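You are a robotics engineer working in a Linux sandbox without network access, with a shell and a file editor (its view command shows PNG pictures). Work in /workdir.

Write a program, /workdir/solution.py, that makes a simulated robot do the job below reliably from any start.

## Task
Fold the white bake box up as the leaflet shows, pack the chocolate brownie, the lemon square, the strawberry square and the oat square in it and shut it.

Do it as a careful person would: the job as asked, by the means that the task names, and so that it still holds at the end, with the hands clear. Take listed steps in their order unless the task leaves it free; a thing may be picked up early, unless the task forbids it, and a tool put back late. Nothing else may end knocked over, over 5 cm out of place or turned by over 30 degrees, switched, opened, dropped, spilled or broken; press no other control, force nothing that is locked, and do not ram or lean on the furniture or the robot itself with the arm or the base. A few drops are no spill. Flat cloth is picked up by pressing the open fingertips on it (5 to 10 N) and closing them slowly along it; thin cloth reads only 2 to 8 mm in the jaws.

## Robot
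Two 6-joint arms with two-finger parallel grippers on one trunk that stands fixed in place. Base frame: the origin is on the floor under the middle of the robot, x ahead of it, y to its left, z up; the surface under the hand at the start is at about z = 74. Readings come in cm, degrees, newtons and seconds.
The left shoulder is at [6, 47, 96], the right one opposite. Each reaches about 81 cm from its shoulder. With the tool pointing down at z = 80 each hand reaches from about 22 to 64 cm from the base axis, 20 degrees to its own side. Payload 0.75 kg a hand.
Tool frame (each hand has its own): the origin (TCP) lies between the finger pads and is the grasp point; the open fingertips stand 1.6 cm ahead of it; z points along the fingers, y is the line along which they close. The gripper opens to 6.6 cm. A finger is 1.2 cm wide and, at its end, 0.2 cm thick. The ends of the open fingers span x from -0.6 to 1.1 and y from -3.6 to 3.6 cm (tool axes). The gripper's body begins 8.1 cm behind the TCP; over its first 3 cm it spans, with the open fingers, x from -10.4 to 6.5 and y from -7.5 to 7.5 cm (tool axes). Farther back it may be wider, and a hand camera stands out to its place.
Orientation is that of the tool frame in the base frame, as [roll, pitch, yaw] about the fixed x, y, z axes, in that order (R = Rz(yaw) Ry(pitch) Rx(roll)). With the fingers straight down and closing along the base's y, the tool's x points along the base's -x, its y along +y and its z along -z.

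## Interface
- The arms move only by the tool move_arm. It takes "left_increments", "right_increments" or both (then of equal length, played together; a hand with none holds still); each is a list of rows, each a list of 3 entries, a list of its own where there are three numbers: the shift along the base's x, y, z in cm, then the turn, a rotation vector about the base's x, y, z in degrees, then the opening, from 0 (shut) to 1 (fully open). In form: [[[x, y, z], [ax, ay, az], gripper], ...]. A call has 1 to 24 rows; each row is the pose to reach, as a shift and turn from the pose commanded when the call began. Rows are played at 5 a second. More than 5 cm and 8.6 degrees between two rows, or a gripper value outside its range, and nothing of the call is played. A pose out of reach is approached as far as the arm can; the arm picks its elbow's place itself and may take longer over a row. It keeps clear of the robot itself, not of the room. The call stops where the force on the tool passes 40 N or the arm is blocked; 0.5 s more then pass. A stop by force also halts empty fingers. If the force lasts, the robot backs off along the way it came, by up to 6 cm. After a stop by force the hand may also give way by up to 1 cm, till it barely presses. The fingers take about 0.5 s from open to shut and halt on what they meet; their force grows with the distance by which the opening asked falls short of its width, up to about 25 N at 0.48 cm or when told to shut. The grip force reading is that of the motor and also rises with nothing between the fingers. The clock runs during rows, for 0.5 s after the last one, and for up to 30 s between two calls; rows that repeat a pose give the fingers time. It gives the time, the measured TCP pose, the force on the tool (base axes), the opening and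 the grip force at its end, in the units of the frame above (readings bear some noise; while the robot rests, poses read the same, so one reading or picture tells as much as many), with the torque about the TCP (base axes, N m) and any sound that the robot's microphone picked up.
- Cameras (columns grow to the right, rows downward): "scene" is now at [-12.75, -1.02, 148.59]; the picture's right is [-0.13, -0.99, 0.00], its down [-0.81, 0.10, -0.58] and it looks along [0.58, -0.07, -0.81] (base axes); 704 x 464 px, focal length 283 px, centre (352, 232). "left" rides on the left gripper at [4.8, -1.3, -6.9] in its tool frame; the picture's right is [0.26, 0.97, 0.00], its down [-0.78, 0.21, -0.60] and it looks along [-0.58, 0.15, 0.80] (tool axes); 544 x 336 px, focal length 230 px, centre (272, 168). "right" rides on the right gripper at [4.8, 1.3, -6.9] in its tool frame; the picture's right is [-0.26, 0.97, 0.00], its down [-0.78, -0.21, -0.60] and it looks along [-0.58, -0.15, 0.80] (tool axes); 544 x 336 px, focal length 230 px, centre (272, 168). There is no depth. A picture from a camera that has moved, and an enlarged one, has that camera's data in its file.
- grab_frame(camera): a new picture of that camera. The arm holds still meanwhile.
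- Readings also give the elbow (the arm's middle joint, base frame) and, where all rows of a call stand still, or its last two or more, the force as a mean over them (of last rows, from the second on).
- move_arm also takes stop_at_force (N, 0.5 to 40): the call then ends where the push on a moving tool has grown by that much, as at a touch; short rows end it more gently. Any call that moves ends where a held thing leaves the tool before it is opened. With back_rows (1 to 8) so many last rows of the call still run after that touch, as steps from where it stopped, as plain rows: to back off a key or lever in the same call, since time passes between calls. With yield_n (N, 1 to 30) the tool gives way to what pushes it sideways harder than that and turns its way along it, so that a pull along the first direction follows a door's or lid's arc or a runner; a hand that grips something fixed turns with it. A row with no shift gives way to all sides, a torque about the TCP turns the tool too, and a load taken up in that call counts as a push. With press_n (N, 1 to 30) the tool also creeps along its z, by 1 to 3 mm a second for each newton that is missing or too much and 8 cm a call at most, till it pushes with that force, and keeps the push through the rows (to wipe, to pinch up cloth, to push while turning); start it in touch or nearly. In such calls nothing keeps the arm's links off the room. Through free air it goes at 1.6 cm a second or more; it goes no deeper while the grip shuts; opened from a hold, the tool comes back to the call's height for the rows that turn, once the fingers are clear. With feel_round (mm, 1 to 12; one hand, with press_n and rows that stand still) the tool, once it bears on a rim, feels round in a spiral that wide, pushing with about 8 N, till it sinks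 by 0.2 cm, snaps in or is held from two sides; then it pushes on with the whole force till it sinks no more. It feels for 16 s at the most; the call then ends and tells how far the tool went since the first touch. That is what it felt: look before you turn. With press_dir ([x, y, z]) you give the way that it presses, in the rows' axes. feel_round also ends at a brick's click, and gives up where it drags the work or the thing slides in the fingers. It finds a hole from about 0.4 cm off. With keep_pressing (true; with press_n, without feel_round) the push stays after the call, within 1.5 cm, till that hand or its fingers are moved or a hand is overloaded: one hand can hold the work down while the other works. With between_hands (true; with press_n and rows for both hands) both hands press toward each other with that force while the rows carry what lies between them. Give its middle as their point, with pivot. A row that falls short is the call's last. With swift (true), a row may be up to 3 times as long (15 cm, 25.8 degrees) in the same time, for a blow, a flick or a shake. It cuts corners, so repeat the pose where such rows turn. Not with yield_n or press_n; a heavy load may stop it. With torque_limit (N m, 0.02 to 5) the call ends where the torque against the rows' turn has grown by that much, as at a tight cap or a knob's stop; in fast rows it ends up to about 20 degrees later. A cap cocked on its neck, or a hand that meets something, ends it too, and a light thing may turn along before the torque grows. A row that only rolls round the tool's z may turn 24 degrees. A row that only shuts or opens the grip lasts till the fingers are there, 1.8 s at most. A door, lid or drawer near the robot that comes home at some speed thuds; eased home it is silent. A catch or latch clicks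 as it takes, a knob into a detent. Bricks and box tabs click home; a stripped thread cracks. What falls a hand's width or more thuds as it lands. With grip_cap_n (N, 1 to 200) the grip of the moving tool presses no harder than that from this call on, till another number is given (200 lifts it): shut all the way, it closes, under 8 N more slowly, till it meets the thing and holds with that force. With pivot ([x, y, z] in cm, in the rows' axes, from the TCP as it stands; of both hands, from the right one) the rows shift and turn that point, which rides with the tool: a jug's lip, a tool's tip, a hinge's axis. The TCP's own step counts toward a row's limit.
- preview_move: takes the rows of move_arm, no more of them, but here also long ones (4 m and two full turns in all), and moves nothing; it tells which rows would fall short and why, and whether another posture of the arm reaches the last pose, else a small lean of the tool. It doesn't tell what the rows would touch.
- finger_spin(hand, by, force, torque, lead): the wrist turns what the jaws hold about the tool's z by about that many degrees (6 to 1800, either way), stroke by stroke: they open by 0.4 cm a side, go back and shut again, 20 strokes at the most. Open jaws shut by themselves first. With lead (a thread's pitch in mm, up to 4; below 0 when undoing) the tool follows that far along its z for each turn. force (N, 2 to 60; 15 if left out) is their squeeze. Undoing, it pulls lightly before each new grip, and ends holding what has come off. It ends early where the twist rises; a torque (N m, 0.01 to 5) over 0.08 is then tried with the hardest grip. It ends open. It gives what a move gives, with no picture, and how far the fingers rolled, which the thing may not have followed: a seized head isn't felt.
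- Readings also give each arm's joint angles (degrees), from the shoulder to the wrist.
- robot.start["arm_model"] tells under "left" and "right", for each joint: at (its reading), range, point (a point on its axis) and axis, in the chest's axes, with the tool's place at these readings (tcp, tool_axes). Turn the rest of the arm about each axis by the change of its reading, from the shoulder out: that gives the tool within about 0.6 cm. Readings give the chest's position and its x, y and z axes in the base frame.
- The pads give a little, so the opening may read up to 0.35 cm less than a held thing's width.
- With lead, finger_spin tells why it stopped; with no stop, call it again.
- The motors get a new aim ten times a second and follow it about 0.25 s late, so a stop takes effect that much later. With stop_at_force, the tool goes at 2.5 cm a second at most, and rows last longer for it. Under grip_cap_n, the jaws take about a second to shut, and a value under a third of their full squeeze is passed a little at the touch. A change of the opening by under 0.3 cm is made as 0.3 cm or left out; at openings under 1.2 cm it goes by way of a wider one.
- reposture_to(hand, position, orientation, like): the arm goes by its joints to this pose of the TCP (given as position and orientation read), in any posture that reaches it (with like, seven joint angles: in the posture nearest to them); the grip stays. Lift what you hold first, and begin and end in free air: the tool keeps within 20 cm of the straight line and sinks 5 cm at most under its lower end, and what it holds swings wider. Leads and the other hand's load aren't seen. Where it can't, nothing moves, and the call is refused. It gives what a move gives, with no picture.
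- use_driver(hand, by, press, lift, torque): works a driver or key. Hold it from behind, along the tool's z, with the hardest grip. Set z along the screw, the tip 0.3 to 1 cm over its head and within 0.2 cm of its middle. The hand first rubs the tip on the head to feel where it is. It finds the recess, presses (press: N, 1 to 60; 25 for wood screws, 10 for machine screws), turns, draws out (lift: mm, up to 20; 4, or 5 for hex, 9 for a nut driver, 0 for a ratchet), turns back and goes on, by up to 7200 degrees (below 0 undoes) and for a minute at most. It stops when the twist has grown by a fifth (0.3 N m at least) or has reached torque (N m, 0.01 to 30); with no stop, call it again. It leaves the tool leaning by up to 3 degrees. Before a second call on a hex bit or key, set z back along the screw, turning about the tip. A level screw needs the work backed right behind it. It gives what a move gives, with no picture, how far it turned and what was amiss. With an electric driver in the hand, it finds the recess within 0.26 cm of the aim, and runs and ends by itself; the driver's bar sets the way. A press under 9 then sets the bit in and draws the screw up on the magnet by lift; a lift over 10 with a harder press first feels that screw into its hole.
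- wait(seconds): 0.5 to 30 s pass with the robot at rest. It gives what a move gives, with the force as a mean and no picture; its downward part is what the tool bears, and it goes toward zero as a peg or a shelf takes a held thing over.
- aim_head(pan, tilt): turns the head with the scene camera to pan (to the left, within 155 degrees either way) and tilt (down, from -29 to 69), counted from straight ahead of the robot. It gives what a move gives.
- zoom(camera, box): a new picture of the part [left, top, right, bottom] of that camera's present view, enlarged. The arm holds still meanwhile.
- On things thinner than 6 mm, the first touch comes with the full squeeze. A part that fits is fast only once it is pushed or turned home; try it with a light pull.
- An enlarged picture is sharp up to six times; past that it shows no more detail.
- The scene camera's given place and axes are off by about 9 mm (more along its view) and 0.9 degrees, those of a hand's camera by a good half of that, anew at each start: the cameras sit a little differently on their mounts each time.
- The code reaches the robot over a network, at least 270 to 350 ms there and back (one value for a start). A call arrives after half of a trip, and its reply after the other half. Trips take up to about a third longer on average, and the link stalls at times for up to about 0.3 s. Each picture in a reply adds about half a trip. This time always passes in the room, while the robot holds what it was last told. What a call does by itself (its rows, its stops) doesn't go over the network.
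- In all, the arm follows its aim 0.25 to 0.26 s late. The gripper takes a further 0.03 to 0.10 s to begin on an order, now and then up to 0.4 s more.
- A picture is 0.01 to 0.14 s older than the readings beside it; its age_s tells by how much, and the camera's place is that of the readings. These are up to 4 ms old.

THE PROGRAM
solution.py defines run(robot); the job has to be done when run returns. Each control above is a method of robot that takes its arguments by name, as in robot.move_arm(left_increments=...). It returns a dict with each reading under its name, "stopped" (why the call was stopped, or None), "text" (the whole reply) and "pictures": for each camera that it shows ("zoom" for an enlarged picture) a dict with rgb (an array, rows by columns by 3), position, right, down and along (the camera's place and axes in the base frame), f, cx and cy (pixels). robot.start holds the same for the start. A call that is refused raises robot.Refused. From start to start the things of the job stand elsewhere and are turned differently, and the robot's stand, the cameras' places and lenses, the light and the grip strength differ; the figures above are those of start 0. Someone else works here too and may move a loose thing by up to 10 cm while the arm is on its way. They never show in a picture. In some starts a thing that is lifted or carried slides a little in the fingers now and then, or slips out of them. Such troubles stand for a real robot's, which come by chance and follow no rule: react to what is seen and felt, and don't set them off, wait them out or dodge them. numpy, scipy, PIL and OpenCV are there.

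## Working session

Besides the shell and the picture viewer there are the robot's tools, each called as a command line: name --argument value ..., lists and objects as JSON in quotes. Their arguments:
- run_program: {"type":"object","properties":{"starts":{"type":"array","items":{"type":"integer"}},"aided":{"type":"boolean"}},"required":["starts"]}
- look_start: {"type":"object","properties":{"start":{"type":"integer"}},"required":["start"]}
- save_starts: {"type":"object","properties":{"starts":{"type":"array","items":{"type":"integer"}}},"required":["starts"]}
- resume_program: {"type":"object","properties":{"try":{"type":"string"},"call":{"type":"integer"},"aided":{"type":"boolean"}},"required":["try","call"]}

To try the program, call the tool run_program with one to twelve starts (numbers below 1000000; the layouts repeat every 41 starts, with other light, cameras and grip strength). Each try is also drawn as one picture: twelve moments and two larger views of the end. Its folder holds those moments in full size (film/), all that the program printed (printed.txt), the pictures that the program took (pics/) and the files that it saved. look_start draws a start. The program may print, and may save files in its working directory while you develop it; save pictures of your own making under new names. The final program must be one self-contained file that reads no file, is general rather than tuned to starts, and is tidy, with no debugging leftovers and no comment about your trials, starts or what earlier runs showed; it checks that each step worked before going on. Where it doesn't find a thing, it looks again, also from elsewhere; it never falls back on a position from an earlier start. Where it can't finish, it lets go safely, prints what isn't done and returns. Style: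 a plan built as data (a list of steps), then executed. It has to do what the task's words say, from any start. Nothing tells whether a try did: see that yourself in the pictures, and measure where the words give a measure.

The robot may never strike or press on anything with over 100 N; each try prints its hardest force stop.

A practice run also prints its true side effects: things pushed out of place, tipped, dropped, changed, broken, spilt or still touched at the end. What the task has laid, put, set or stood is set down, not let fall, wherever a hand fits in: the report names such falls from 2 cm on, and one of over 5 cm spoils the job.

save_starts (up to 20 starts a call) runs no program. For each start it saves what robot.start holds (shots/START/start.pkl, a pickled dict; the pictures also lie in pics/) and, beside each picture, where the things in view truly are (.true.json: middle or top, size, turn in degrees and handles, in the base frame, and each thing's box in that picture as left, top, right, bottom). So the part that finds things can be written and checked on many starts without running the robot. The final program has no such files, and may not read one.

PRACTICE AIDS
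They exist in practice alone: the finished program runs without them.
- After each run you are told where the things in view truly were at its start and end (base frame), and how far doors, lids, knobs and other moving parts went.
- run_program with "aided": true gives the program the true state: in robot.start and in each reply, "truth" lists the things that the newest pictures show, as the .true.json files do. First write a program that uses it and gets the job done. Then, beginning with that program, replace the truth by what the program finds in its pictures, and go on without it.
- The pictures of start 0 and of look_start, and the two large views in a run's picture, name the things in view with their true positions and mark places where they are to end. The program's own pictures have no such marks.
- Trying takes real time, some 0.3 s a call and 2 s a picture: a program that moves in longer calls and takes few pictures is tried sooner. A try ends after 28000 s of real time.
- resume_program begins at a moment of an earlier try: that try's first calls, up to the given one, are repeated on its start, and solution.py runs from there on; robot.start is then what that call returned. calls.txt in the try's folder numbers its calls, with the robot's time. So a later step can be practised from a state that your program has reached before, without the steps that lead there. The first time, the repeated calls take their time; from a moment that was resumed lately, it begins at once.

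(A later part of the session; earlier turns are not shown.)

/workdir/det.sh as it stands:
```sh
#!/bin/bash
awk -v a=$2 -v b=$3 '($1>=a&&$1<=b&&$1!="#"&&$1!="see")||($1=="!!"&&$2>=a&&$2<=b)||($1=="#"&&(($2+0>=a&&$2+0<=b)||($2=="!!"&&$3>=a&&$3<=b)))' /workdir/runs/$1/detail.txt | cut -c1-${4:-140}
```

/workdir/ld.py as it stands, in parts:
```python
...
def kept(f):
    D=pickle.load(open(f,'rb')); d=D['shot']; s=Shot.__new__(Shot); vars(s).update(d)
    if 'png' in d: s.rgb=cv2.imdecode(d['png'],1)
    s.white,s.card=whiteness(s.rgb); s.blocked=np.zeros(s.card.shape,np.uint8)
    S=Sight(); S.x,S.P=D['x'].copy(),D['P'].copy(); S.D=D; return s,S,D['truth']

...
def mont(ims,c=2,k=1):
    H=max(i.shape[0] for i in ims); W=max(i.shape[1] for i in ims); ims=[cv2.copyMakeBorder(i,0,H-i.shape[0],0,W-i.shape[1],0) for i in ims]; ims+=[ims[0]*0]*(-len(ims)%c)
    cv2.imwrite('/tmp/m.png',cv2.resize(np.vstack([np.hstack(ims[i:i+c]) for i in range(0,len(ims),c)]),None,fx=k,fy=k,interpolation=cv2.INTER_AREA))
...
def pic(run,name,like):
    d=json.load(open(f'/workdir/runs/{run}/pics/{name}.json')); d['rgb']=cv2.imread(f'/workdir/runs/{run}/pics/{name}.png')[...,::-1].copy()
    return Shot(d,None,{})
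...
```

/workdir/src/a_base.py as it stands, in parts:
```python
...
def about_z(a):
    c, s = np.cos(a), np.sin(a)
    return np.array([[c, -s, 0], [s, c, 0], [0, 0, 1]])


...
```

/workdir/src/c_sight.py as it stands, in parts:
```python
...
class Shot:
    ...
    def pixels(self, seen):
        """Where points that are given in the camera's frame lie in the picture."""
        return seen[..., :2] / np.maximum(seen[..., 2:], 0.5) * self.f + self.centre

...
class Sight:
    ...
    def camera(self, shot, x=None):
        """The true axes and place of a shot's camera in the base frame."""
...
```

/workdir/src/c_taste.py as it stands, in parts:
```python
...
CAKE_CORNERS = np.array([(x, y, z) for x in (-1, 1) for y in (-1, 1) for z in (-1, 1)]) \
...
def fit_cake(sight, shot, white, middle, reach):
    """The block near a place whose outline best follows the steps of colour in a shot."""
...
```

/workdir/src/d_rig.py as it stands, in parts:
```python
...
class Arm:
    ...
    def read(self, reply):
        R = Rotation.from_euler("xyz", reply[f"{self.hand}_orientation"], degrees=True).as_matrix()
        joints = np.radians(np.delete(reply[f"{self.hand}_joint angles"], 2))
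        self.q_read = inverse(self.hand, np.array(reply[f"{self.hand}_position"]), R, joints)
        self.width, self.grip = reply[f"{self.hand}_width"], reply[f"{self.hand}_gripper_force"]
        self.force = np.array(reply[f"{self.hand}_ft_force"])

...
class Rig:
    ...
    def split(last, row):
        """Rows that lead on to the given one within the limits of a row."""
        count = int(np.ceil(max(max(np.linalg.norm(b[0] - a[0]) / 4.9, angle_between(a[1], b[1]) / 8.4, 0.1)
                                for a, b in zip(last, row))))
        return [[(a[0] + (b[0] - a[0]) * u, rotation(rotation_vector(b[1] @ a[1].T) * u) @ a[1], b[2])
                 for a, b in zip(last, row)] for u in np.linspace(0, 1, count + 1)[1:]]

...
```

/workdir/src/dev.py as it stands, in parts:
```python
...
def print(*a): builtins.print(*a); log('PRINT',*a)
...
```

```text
truly, parts that move: white bake box front wall turns from 90 (shut) to 0 (open) degrees: -0 at the start, -2.8 to 94.7 on the way, 89.4 at the end; white bake box wall top turns from 90 (shut) to 0 (open) degrees: -0 at the start, -0.2 to 85.2 on the way, 84.6 at the end; white bake box inner wall turns from 90 (shut) to 0 (open) degrees: 0 at the start, 0 to 149 on the way, 94.6 at the end; white bake box right front ear turns from 90 (shut) to 0 (open) degrees: -0 at the start, -13.7 to 159.5 on the way, 89.6 at the end; white bake box right side turns from 90 (shut) to 0 (open) degrees: 0 at the start, 0 to 143.1 on the way, 89 at the end; white bake box left front ear turns from 90 (shut) to 0 (open) degrees: -0 at the start, -9.6 to 160.6 on the way, 89.6 at the end; white bake box left side turns from 90 (shut) to 0 (open) degrees: 0 at the start, 0 to 140.9 on the way, 89 at the end; white bake box back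 wall turns from 90 (shut) to 0 (open) degrees: -0 at the start, -2.3 to 83.1 on the way, 36.1 at the end
pack the cakes: a move ended early (out of reach)
pack the cakes: a move ended early (out of reach)
pack the cakes: a move ended early (out of reach)
pack the cakes: a move ended early (out of reach)
pack the cakes: a move ended early (out of reach)
pack the cakes: a move ended early (out of reach)
pack the cakes: a move ended early (out of reach)
pack the cakes: a move ended early (out of reach)
pack the cakes: a move ended early (out of reach)
pack the cakes: a move ended early (out of reach)
pack the cakes: a move ended early (out of reach)
pack the cakes: a move ended early (out of reach)
pack the cakes: a move ended early (out of reach)
pack the cakes: a move ended early (out of reach)
Stopped at 'pack the cakes': its tries are used up. Not done: pack the cakes; shut the lid; press the lid home.

start 19: the program ran to its end; ended at 2379 s after 971 calls; force stops 1, the hardest at 40 N; side effects: none; picture: runs/100_start19/film.png
truly, at the start (base frame, cm): white bake box middle [45.4, 14.6, 74.1], turned 2.0 degrees; chocolate brownie middle [43.8, -12.3, 76.2], turned -154.0 degrees; white bake box inside top [45.4, 14.8, 74.3], turned 2.0 degrees; lemon square middle [47.7, -19.6, 76.2], turned -161.0 degrees; strawberry square middle [50.1, -27.5, 76.2], turned -155.0 degrees; oat square middle [54.0, -34.8, 76.2], turned -159.0 degrees; white bake box left front ear middle [35.2, 3.0, 74.1], turned to -0.0 degrees (shut 90.0, open 0.0); slate board middle [48.9, -23.6, 74.6], turned -157.0 degrees; white bake box left side middle [34.8, 14.2, 74.1], turned to 0.0 degrees (shut 90.0, open 0.0); white bake box front wall middle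 [45.8, 3.5, 74.1], turned to -0.0 degrees (shut 90.0, open 0.0); white bake box wall top middle [45.9, 0.7, 74.1], turned to -0.0 degrees (shut 90.0, open 0.0); white bake box inner wall middle [46.0, -2.0, 74.1], turned to 0.0 degrees (shut 90.0, open 0.0); white bake box left back ear middle [34.4, 25.3, 74.1], turned to 0.0 degrees (shut 90.0, open 0.0); white bake box right front ear middle [56.4, 3.8, 74.1], turned to -0.0 degrees (shut 90.0, open 0.0); white bake box right side middle [56.0, 15.0, 74.1], turned to 0.0 degrees (shut 90.0, open 0.0); white bake box back wall middle [45.0, 25.7, 74.1], turned to -0.0 degrees (shut 90.0, open 0.0)
truly, at the end (base frame, cm): white bake box middle [34.6, 3.2, 74.1], turned 3.0 degrees; cutlery cup middle [52.7, -78.0, 79.0], turned -90.0 degrees
truly, parts that move: white bake box left front ear turns from 90 (shut) to 0 (open) degrees: -0 at the start, -13.1 to 159.8 on the way, 89.6 at the end; white bake box left side turns from 90 (shut) to 0 (open) degrees: 0 at the start, 0 to 142.5 on the way, 88.9 at the end; white bake box front wall turns from 90 (shut) to 0 (open) degrees: -0 at the start, -2.8 to 91.2 on the way, 89.5 at the end; white bake box wall top turns from 90 (shut) to 0 (open) degrees: -0 at the start, -0.1 to 84 on the way, 82.4 at the end; white bake box inner wall turns from 90 (shut) to 0 (open) degrees: 0 at the start, -0.1 to 148.2 on the way, 96.6 at the end; white bake box left back ear turns from 90 (shut) to 0 (open) degrees: 0 at the start, -13.3 to 172 on the way, 90.9 at the end; white bake box right front ear turns from 90 (shut) to 0 (open) degrees: -0 at the start, -15.1 to 159.9 on the way, 89.6 at the end; white bake box right side turns from 90 (shut) to 0 (open) degrees: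 0 at the start, 0 to 143.8 on the way, 89 at the end
find the flat box: the blank was moved or hardly seen
The box is folded, packed and shut.
```

```bash
cd /workdir
grep -h "!!" runs/100_start11/log.txt | head -3 | cut -c1-150; a=$(grep "!!" runs/100_start11/log.txt | head -1 | awk '{print $2}'); ./det.sh 100_start11 $((a-4)) $((a+1)) 120; grep -h "!!" runs/100_start17/log.txt | head -4 | cut -c1-150; a=$(grep "!!.*reach" runs/100_start17/log.txt | head -1 | awk '{print $2}'); ./det.sh 100_start17 $((a-8)) $((a+1)) 120;  a=$(grep "== 19" runs/100_start13/log.txt | awk '{print $8}'); ./det.sh 100_start13 $a $((a+12)) 120
```

```text
  !! 309 left hand out of reach, approached as far as the arm can: row 2 (row 2: the arm would meet the robot's body; s
  !! 337 left hand out of reach, approached as far as the arm can: row 2 (row 2: the arm would meet the robot's body; s
  !! 365 left hand out of reach, approached as far as the arm can: row 2 (row 2: the arm would meet the robot's body; s
#   305 see 0.90  box 0.1,-0.2,-0.6 rs=83 rfe=-4 rbe=-5
307 travel L -14.0,0.1,3.7 e -0.0,0.1,-0.1 w0.00 g0 F-0,-0,2 box 0.1,-0.2,-0.6 
#   !! 309 left hand out of reach, approached as far as the arm can: row 2 (row 2: the arm would meet the robot's body; 
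309 sweep L -14.0,0.1,1.2 e 0.0,0.0,0.0 w0.00 g0 F1,-1,1 box 0.1,-0.2,-0.6 
310 withdraw L -14.2,0.0,8.1 e -0.2,-0.0,-0.1 w0.00 g0 F-0,0,-3 box 0.1,-0.2,-0.6 
  !! 149 stopped in row 3 (left hand): the force on the tool passed its limit at 40 N (the readings are from after the 
  !! 544 heard: click, click
  !! 815 right hand out of reach, approached as far as the arm can: row 19 (row 19: joint 5 at its end (1 is at the sho
  !! 816 right hand out of reach, approached as far as the arm can: row 1 (row 1: joint 5 at its end (1 is at the shoul
807 raise_back_wall L 0.0,9.3,3.5 e 0.0,0.4,-0.5 w0.00 g18 F-3,4,1 box -0.3,-0.1,0.2 bw=83 lid=46
808 raise_back_wall L 0.1,20.4,3.2 e 0.1,-0.0,0.0 w0.00 g18 F2,-1,-5 box -0.3,-0.1,0.2 bw=36
809 travel L -5.9,54.4,26.9 e -0.0,0.1,-0.1 w6.60 g0 F2,1,-2 box -0.3,-0.1,0.2 
#   810 see 0.94  box -0.3,-0.1,0.2 bw=35 lid=47 lf=55 lfe=87(91) rfe=84(91)
811 withdraw R -0.1,-10.9,11.3 e -0.1,0.0,-0.1 w6.60 g0 F3,4,-2 box -0.3,-0.1,0.2 fw=89 rfe=90 lfe=90
813 travel R -9.4,-61.7,27.0 e 0.2,-0.1,0.0 w6.60 g0 F3,-1,1 box -0.3,-0.1,0.2 
#   !! 815 right hand out of reach, approached as far as the arm can: row 19 (row 19: joint 5 at its end (1 is at the sh
815 travel R 13.5,-24.5,27.2 e 0.0,0.0,0.0 w6.60 g0 F0,0,2 box -0.3,-0.1,0.2 
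#   !! 816 right hand out of reach, approached as far as the arm can: row 1 (row 1: joint 5 at its end (1 is at the shou
816 withdraw R 13.5,-24.4,27.2 e 0.0,0.0,0.0 w6.60 g0 F-3,-1,-0 box -0.3,-0.1,0.2 
#   831 see 0.98  box 0.2,-0.4,-0.8 lid=41 lf=57 lfe=86(91) rfe=87(91)
833 travel L -0.3,31.1,5.6 e -0.3,-0.1,-0.0 w0.00 g2 F-2,-1,2 box 0.2,-0.4,-0.8 
836 lift_hinge L -0.1,14.8,0.5 e -0.1,0.0,-0.0 w0.00 g2 F-2,1,2 box 0.2,-0.4,-0.8 bw=3 lid=71
837 lift_hinge L -0.3,13.8,0.8 e -0.3,-0.2,0.3 w0.00 g2 F-2,9,3 box 0.2,-0.4,-0.8 bw=4 lid=74
838 lift_hinge L -0.3,13.5,2.0 e -0.3,-0.2,0.1 w0.00 g2 F-0,1,1 box 0.2,-0.4,-0.8 bw=19 lid=59
839 lift_hinge L 0.0,16.5,0.7 e -0.0,0.1,0.0 w0.00 g2 F2,-0,-4 box 0.2,-0.4,-0.8 bw=14 lid=53
#   840 see 0.98  box 0.2,-0.4,-0.8 bw=14 lid=54 lfe=86(91) rfe=87(91)
#   !! 841 stopped in row 6 (left hand): the force on the tool passed its limit at 44 N (the readings are from after the
841 raise_back_wall L 0.2,14.8,0.2 e 0.0,0.0,0.0 w0.00 g2 F0,-2,0 box 0.2,-0.4,-0.8 lfe=90 bw=15 rfe=90 lid=59
842 withdraw L 0.4,18.6,6.0 e 0.2,0.1,0.4 w0.00 g2 F2,-0,-3 box 0.2,-0.4,-0.8 bw=13 lid=49
843 withdraw R 0.2,-10.7,12.2 e 0.3,0.4,0.8 w6.60 g0 F3,4,-2 box 0.2,-0.4,-0.8 
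```

```bash
cd /workdir; grep -h "!!" runs/100_start11/log.txt | head -1; for s in 1 14 16 6 7 9 10 15 19 17; do echo -n "$s: "; grep "raise_back_wall L" runs/100_start$s/detail.txt | head -1 | cut -c20-120; done; grep -n "!!\|PRINT" runs/100_start{1,14,16,6,9,10,15,19}/log.txt | grep -v "click" | sed 's/runs.100_start//; s/.log.txt:[0-9]*://; s/the force on the tool passed its limit//; s/(the readings.*//' | cut -c1-130; grep "see.*at" runs/100_start11/log.txt | tail -3 | cut -c1-100;  sed -n 1,12p runs/100_start11/log.txt | cut -c1-150
```

```text
  !! 309 left hand out of reach, approached as far as the arm can: row 2 (row 2: the arm would meet the robot's body; s
1:  L -0.2,13.0,0.3 e -0.2,-0.2,0.2 w0.00 g17 F-2,1,2 box 0.3,0.2,0.3 bw=20 lid=63
14:  L 0.3,15.1,0.2 e 0.0,0.0,0.0 w0.00 g8 F2,-2,3 box -0.6,0.4,0.4 bw=18 lid=56
16:  L 0.1,12.8,0.4 e 0.1,-0.3,0.4 w0.00 g0 F-2,3,3 box 0.3,-0.1,-0.2 bw=17 lid=67
6:  L -0.2,12.8,0.3 e -0.2,-0.3,0.3 w0.00 g1 F-2,3,3 box 0.4,-0.4,0.6 bw=16 wt=81 lid=67
7:  L -0.2,12.9,0.2 e -0.2,-0.1,0.2 w0.00 g19 F-2,7,4 box -0.7,-0.1,-0.4 rfe=91 lfe=91 bw=19 lid=66
9:  L 0.0,12.8,0.4 e 0.0,-0.1,0.4 w0.00 g23 F-5,8,5 box -0.2,0.3,0.9 bw=22 lid=64
10:  L -0.0,12.8,0.2 e -0.0,-0.2,0.2 w0.00 g26 F-2,2,3 box -0.4,-0.1,-0.5 bw=19 lid=66
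15: l L -0.3,12.7,0.2 e -0.3,-0.3,0.1 w0.00 g0 F-3,6,6 box 0.1,0.1,-0.2 bw=18 lid=67
19:  L -0.2,12.8,0.3 e -0.2,-0.2,0.3 w0.00 g20 F-3,5,4 box -0.3,0.1,-0.0 bw=18 lid=66
17:  L 0.0,12.9,0.2 e 0.0,-0.1,0.2 w0.00 g19 F-3,8,4 box -0.3,-0.0,0.2 iw=95 rfe=91 lfe=91 bw=18 lid=67
1  !! 155 stopped in row 4 (left hand):  at 40 N 
1PRINT The box is folded, packed and shut.
14  !! 140 stopped in row 4 (left hand):  at 40 N 
14  !! 803 stopped in row 6 (left hand):  at 40 N 
14PRINT raise the back wall: a move ended early (stopped in row 6 (left hand):  at 40 N 
14PRINT The box is folded, packed and shut.
16PRINT shut the lid: the box has been moved
16PRINT The box is folded, packed and shut.
6  !! 649 stopped in row 4 (left hand):  at 44 N 
6  !! 795 stopped in row 4 (left hand):  at 40 N 
6  !! 930 stopped in row 6 (left hand):  at 44 N 
6PRINT raise the back wall: a move ended early (stopped in row 6 (left hand):  at 44 N 
6PRINT shut the lid: the box has been moved
6PRINT shut the lid: the box has been moved
6PRINT shut the lid: the box has been moved
6PRINT The box is folded, packed and shut.
9  !! 184 stopped in row 4 (left hand):  at 40 N 
9  !! 630 stopped in row 4 (left hand):  at 48 N 
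9  !! 919 right hand out of reach, approached as far as the arm can: row 1 (row 1: the arm is stretched; short by 0.8 cm
9PRINT pack the cakes: a move ended early (out of reach)
9PRINT The box is folded, packed and shut.
10PRINT pack the cakes: a cake is not where it was
10PRINT pack the cakes: a cake is not where it was
10PRINT pack the cakes: a cake is not where it was
10PRINT pack the cakes: a cake is not where it was
10PRINT The box is folded, packed and shut.
15  !! 224 stopped in row 5 (left hand):  at 40 N 
15  !! 260 stopped in row 4 (left hand):  at 40 N 
15  !! 278 stopped in row 4 (left hand):  at 40 N 
15PRINT The box is folded, packed and shut.
19PRINT find the flat box: the blank was moved or hardly seen
19  !! 202 stopped in row 3 (left hand):  at 40 N 
19PRINT The box is folded, packed and shut.
  432 see 0.91 at 38.3,23.6,-1 box 0.1,-0.2,-0.8
  440 see 0.91 at 38.5,24.9,-0 box 0.1,-0.1,-0.5
  460 see 0.90 at 38.3,23.7,-1 box 0.1,-0.2,-0.6
== 0 find the flat box call 0 t0
  10 see 0.94 at 32.6,4.1,-23 box -0.1,1.1,0.7
  68 see 0.95 at 32.7,5.3,-22 box -0.2,-0.1,-0.4
== 1 find the cakes call 68 t132
  cakes cho 35.5,-18.9,66 f0.73 (-0.6,-0.2) lem 43.1,-22.0,59 f0.89 (-0.6,-0.3) str 49.7,-26.3,65 f0.77 (-0.3,-0.6) oat 57.6,-29.6,61 f0.73 (-0.6,-0.5
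  75 see 0.95  box -0.2,-0.1,-0.4
== 2 crease the right side call 75 t139
  83 see 0.98 at 39.4,23.3,2 box 0.1,-0.2,-0.5
  91 see 0.98 at 38.9,24.7,1 box 0.1,-0.1,-1.0
  104 see 0.99 at 38.3,24.8,0 box 0.1,-0.2,-1.3 rs=6
  119 see 0.98 at 36.8,25.0,-0 box 0.1,-0.1,-0.9 rs=22(19?) rfe=-2 rbe=-2(0)
  134 see 0.97 at 35.1,25.3,-1 box 0.1,-0.2,-1.3 rs=35
```

```bash
cd /workdir; ./det.sh 100_start9 912 924 110; grep -B1 -A1 "not where" runs/100_start10/log.txt | cut -c1-190 | head -9; a=$(grep -A1 "not where" runs/100_start10/log.txt | sed -n 2p | awk '{print $1}'); ./det.sh 100_start10 $((a-12)) $a 110 | head -7; sed -n '/== 21/,$p' runs/100_start6/log.txt | cut -c1-150;  sed -n '/== 21/,$p' runs/100_start16/log.txt | cut -c1-150
```

```text
912 raise_back_wall L 0.1,20.3,3.2 e 0.1,-0.2,0.1 w0.00 g24 F2,-1,-4 box -0.2,0.3,0.9 bw=40
913 travel L -6.1,50.4,27.0 e -0.3,-0.3,0.0 w6.57 g0 F0,-0,-2 box -0.2,0.3,0.9 
#   914 see 0.96  box -0.3,0.3,0.9 wt=84(79) bw=39 lid=47 lfe=87(90) rfe=87(90)
915 withdraw R 0.1,-11.2,10.9 e 0.2,-0.1,-0.5 w6.60 g0 F2,4,-2 box -0.3,0.3,0.9 
917 travel R -10.1,-65.2,27.0 e -0.0,0.0,0.0 w6.60 g0 F3,-3,1 box -0.3,0.3,0.9 
#   !! 919 right hand out of reach, approached as far as the arm can: row 1 (row 1: the arm is stretched; shor
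919 travel R 29.6,-30.2,25.2 e 0.0,0.0,0.0 w6.60 g0 F-3,-1,-1 box -0.3,0.3,0.9 
920 withdraw R 27.2,-31.9,31.6 e -1.5,-0.2,-0.3 w6.60 g0 F2,1,-2 box -0.3,0.3,0.9 
921 travel R 27.2,-31.9,31.7 e -1.6,-0.2,-0.3 w6.60 g0 F2,1,-1 box -0.3,0.3,0.9 
924 travel R -10.2,-65.4,26.9 e -0.1,-0.2,-0.1 w6.60 g0 F3,-1,1 box -0.3,0.3,0.9 
== 20 pack the cakes call 774 t1809
PRINT pack the cakes: a cake is not where it was
  788 see 0.97  box -0.4,-0.0,-0.3
  cakes cho 63.8,-17.0,4 f0.44 (-0.5,-0.2) lem 55.5,-18.5,0 f0.87 (-0.3,-0.1) str 47.2,-18.3,5 f0.66 (-0.2,-0.1) oat 39.2,-19.7,2 f0.85 (-0.3,-0.1) slate [ 51.  -18.5  94. ] edge 17.0
PRINT pack the cakes: a cake is not where it was
  805 see 0.97  box -0.4,-0.0,-0.3
  cakes cho 63.8,-17.0,6 f0.46 (-0.5,-0.2) lem 55.5,-18.4,0 f0.86 (-0.3,-0.2) str 47.1,-18.3,6 f0.67 (-0.1,-0.1) oat 39.2,-19.7,2 f0.85 (-0.3,-0.1) slate [ 51.  -18.5  94. ] edge 17.0
PRINT pack the cakes: a cake is not where it was
  822 see 0.97  box -0.4,-0.0,-0.3
777 travel R -10.2,-61.3,27.2 e 0.1,0.2,0.2 w6.61 g0 F3,-2,2 box -0.4,-0.1,-0.3 
779 travel R 31.4,-22.3,8.9 e -0.0,-0.2,-0.1 w6.61 g0 F1,-0,1 box -0.4,-0.1,-0.3 
781 take_cake R 31.0,-22.1,4.2 e -0.1,-0.1,-0.2 w6.61 g0 F1,1,2 box -0.4,-0.1,-0.3 
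782 home_in R 31.0,-22.2,4.0 e -0.1,-0.1,-0.3 w6.61 g0 F-6,-4,1 box -0.4,-0.1,-0.3 
783 home_in R 31.2,-22.0,4.4 e 0.1,-0.0,0.1 w6.61 g0 F-1,-1,-2 box -0.4,-0.1,-0.3 
785 withdraw R 28.5,-22.4,10.3 e -0.0,-0.2,-0.3 w6.61 g0 F7,2,-1 box -0.4,-0.1,-0.3 
787 travel R -10.3,-61.6,27.3 e 0.1,-0.1,0.3 w6.61 g0 F3,-1,1 box -0.4,-0.1,-0.3 
== 21 shut the lid call 1079 t2463
PRINT shut the lid: the box has been moved
  1091 see 0.94  box 0.3,-0.1,0.4
PRINT shut the lid: the box has been moved
  1103 see 0.94  box 0.4,-0.2,0.5
PRINT shut the lid: the box has been moved
  1115 see 0.94  box 0.4,-0.1,0.5
  1126 see 0.97  box 0.4,-0.1,0.4 iw=96(99) bw=90 lid=68 lf=60 llw=100(97) rlw=92(96)
  1144 see 0.96  box 0.4,-0.2,0.5 lid=93(90?) lf=85(89?)
== 22 press the lid home call 1144 t2648
PRINT The box is folded, packed and shut.
end call 1144 t2648
== 21 shut the lid call 977 t2138
PRINT shut the lid: the box has been moved
  992 see 0.95  box 0.3,0.1,0.6 llw=97(94)
  1002 see 0.97  box 0.3,0.1,0.5 bw=88 lid=66 llw=98(94)
  1019 see 0.97 at 32.4,7.0,4 box 0.3,-0.1,0.4 lid=89 lf=91(89?)
== 22 press the lid home call 1019 t2254
PRINT The box is folded, packed and shut.
end call 1019 t2254
```

```bash
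cd /workdir; sed -n 1,106p src/c_taste.py | sed -n '/^CAKE_WIDTH/,/^def top_tint/p' | grep -v '^$' | sed -n '1,12p;/^def tint/,$p'; grep -n "^78[0-4] " runs/100_start10/calls.txt; ls runs/100_start10/pics | grep "right.png" | sort -n | awk -F_ '$1>800&&$1<900' | tr '\n' ' '
```

```text
CAKE_WIDTH, CAKE_HEIGHT, SLATE_HEIGHT = 5.0, 2.0, 1.2
CAKE_CORNERS = np.array([(x, y, z) for x in (-1, 1) for y in (-1, 1) for z in (-1, 1)]) \
    * [CAKE_WIDTH / 2, CAKE_WIDTH / 2, CAKE_HEIGHT / 2]
PLAIN_FIT, FAINT_FIT = 0.42, 0.28
SLATE_HALF = np.array([5.5, 16.5])
def rectangle(low, high):
    return np.array([low, (high[0], low[1]), high, (low[0], high[1])], float)
def placed(points, place):
    """Level points of a thing's own frame when it stands at a place (x, y, yaw)."""
    return points @ about_z(np.radians(place[2]))[:2, :2].T + place[:2]
def outside(points, place, half):
    """How far points lie outside a rectangle; less than zero inside."""
def tint(rgb, white):
    r, g, b = np.moveaxis(np.log((np.float32(rgb) + 2) / np.float32(white)), -1, 0)
    return np.dstack([(r + g + b) / 3, r - g, g - b])
def fit_cake(sight, shot, white, middle, reach):
    """The block near a place whose outline best follows the steps of colour in a shot."""
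    (R, p), tints = sight.camera(shot), tint(cv2.GaussianBlur(shot.rgb, (0, 0), 0.8), white)
    looks = np.dstack([np.clip(2.5 * (tints[..., 1] + tints[..., 2]), 0.25, 1.1), 0.3 * tints[..., 0]])
    best, yaws = Cake(middle), np.arange(0, 90, 7.5)
    for step, span, spin in ((0.3, reach, 2.5), (0.12, 0.36, 1.0), (0.04, 0.12, 0.0)):
        soft = cv2.GaussianBlur(looks, (0, 0), max(0.6, 0.6 * step * shot.f / np.linalg.norm(middle - p)))
        grid = np.arange(-span, span + 0.01, step)
        middles, best = best.middle + np.array([(x, y, 0) for x in grid for y in grid]), Cake(best.middle)
        for yaw in yaws:
            corners = CAKE_CORNERS @ about_z(np.radians(yaw)).T
            seen = shot.pixels((corners + middles.mean(0) - p) @ R)
            ring = corners[cv2.convexHull(np.float32(seen), returnPoints=False)[:, 0]]
            outline = np.vstack([np.linspace(a, b, int(2 * np.linalg.norm(b - a)) + 2)[1:-1]
                                 for a, b in zip(ring, np.roll(ring, 1, 0))])
            inner, outer = (shot.pixels((middles[:, None] + outline * (1 + s * (0.04 + step / 4)) - p) @ R)
                            for s in (-1, 1))
            steps, clear = sample(soft, inner) - sample(soft, outer), shot.clear(outer)
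            fits = ((steps[..., 0] + abs(steps[..., 1])) * clear).sum(1) / np.maximum(clear.sum(1), 0.6 * len(outline))
            if fits.max() > best.fit:
                best = Cake(middles[np.argmax(fits)], yaw, fits.max())
        yaws = best.yaw + spin * np.arange(-3, 4)
    return best
def top_tint(sight, shot, white, cake):
780:780 1915.8 s grab_frame
781:781 1917.6 s move_arm
782:782 1918.8 s move_arm
783:783 1920.0 s move_arm
784:784 1920.3 s grab_frame
844_right.png 848_right.png 862_right.png 866_right.png 879_right.png 883_right.png 896_right.png 899_right.png 
```

```bash
cd /workdir; ls runs/100_start10/pics | grep "right.png" | sort -n | awk -F_ '$1>835&&$1<935' | tr '\n' ' '; cat > t26.py <<'E'
exec(open('/workdir/ld.py').read())
f=sorted(glob.glob('/workdir/runs/100_start10/keep/*cakes.pkl'))[1]; s0,S,T=kept(f); W=S.D['white']['right']
S.x[24:30]=0; ims=[]
for n in sorted(int(g.split('/')[-1].split('_')[0]) for g in glob.glob('/workdir/runs/100_start10/pics/*_right.png')):
    if 835<n<935:
        s=pic('100_start10',f'{n}_right',None)
        for k in(0,1): c=fit_cake(S,s,W,np.array([63.5,-17.1,76.2]) if not k else c.middle,3 if not k else 1.2)
        print(n,c.middle,c.yaw,round(c.fit,2))
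        R,p=S.camera(s); uv=s.pixels((c.middle+CAKE_CORNERS@about_z(np.radians(c.yaw)).T-p)@R); im=s.rgb[...,::-1].copy()
        for u in uv: cv2.circle(im,tuple(np.int32(u)),2,(0,255,0),-1)
        ims.append(im)
mont(ims[:2],2,0.8)
E
python3 t26.py
```

```text
844_right.png 848_right.png 862_right.png 866_right.png 879_right.png 883_right.png 896_right.png 899_right.png 925_right.png 929_right.png 844 [ 62.14 -17.74  76.2 ] 3.5 0.37
848 [ 62.84 -18.08  76.2 ] 3.5 0.45
862 [ 62.26 -17.66  76.2 ] 4.5 0.57
866 [ 62.7  -17.88  76.2 ] 4.0 0.54
879 [ 62.24 -17.66  76.2 ] 3.5 0.61
883 [ 62.74 -17.88  76.2 ] 5.0 0.53
896 [ 62.26 -17.62  76.2 ] 3.5 0.65
899 [ 62.78 -17.88  76.2 ] 5.0 0.55
925 [ 59.1  -18.16  76.2 ] 7.5 0.17
929 [ 59.54 -19.1   76.2 ] -7.5 0.18
```

View /tmp/m.png

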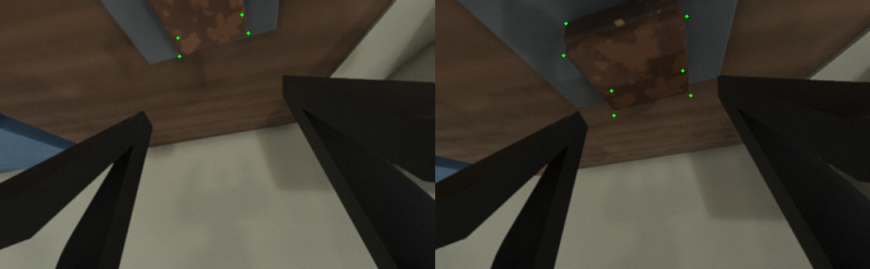

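```bash
cd /workdir; ./det.sh 100_start6 1080 1090 110; grep -n "^108[0-6] " runs/100_start6/calls.txt | tr '\n' ' '; python3 - <<'E'
import glob,os,cv2,numpy as np
c=[l.split() for l in open('/workdir/runs/100_start6/calls.txt') if l[0].isdigit()]
z=[int(l[0]) for l in c if l[-1]=='zoom']
P=sorted(glob.glob('/workdir/runs/100_start6/pics/*_zoom.png'),key=lambda f:int(f.split('/')[-1].split('_')[0]))
print(len(z),len(P)); ims=[cv2.imread(f) for k,f in zip(z,P) if 1079<k<1091]
cv2.imwrite('/tmp/m.png',cv2.resize(np.hstack([cv2.resize(i,(704,464)) for i in ims[:2]]),None,fx=.6,fy=.6,interpolation=cv2.INTER_AREA))
E
```

```text
1080 travel R 0.1,-10.7,7.8 e 0.1,0.0,-0.0 w6.58 g0 F1,-0,2 box 0.4,-0.2,0.5 
1082 bring_lid_over R 0.2,-9.2,3.9 e 0.2,0.0,0.1 w6.58 g0 F-2,-3,1 box 0.4,0.2,0.5 
1084 travel L 0.0,21.4,3.8 e 0.0,0.0,0.1 w0.00 g7 F-2,1,2 box 0.4,0.3,0.5 
1086 withdraw L 0.2,25.2,8.7 e 0.2,-0.0,-0.2 w0.00 g8 F2,-1,-3 box 0.4,0.3,0.5 
1087 withdraw R -0.0,-12.4,9.6 e -0.0,-0.1,-0.1 w6.58 g0 F3,2,-3 box 0.4,0.3,0.5 
1088 travel L -9.3,63.5,27.3 e -0.2,0.0,0.3 w6.60 g0 F1,1,-2 box 0.4,0.3,0.5 
1089 travel R -8.0,-52.5,27.0 e 0.1,0.0,0.0 w6.58 g0 F4,-2,1 box 0.4,0.3,0.5 
1080:1080 2635.7 s move_arm 1081:1081 2636.0 s zoom 1082:1082 2638.1 s move_arm 1083:1083 2643.7 s move_arm 1084:1084 2644.8 s move_arm 1085:1085 2645.1 s zoom 1086:1086 2647.1 s move_arm 192 192
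```

```bash
cd /workdir; for s in 1 14 6 9 15 19 13 17; do grep -B1 -A1 "!!.*passed its limit" runs/100_start$s/detail.txt | grep -v "!!\|^--" | awk 'NR%2==1{a=$2" "$4" "$7" "$8" "$9} NR%2==0{print a" -> "$1,$2,$4,$7,$9}' | grep -v raise_back | sed "s/^/$s: /"; done
```

```text
1: stroke -8.2,-0.0,0.5 w4.70 g12 F-13,1,27 -> 155 stroke -10.0,-0.1,2.0 w4.51 F2,-2,-1
14: stroke -7.2,0.2,0.4 w5.89 g15 F-4,-0,22 -> 140 stroke -9.9,0.2,1.4 w5.28 F-1,2,7
6: stroke -7.0,23.4,0.3 w4.47 g14 F-12,-1,28 -> 649 stroke -8.6,23.5,1.5 w3.65 F3,-0,8
6: stroke -0.3,28.9,0.2 w5.15 g13 F1,7,20 -> 795 stroke -0.5,31.4,0.9 w3.80 F1,1,10
9: stroke -6.7,-0.2,0.5 w6.19 g17 F-8,4,24 -> 184 stroke -9.8,-0.4,1.4 w5.36 F4,-2,-1
9: stroke -6.4,23.4,0.5 w5.19 g13 F-9,-0,31 -> 630 stroke -9.2,23.4,1.7 w3.66 F2,-1,-1
15: stroke -7.4,0.1,0.3 w5.58 g12 F-7,2,24 -> 224 stroke -10.2,0.1,0.8 w4.69 F1,-0,7
15: stroke -7.4,0.2,0.3 w5.68 g16 F-4,2,23 -> 260 stroke -10.2,0.2,1.1 w5.30 F1,-1,8
15: stroke -8.0,0.2,0.4 w4.52 g15 F-13,3,29 -> 278 stroke -9.6,0.1,2.0 w4.56 F2,-3,-0
19: stroke -8.1,0.0,0.4 w4.54 g16 F-16,5,30 -> 202 leave_stand -9.9,-0.0,2.2 w5.32 F-1,-1,12
13: roll_front -0.2,1.1,0.5 w6.49 g0 F-2,3,16 -> 465 roll_front -0.1,1.2,0.6 w6.49 F-2,2,8
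17: stroke -8.2,0.0,0.4 w4.76 g11 F-10,2,24 -> 149 stroke -10.3,0.0,1.2 w3.37 F3,-2,-1
```

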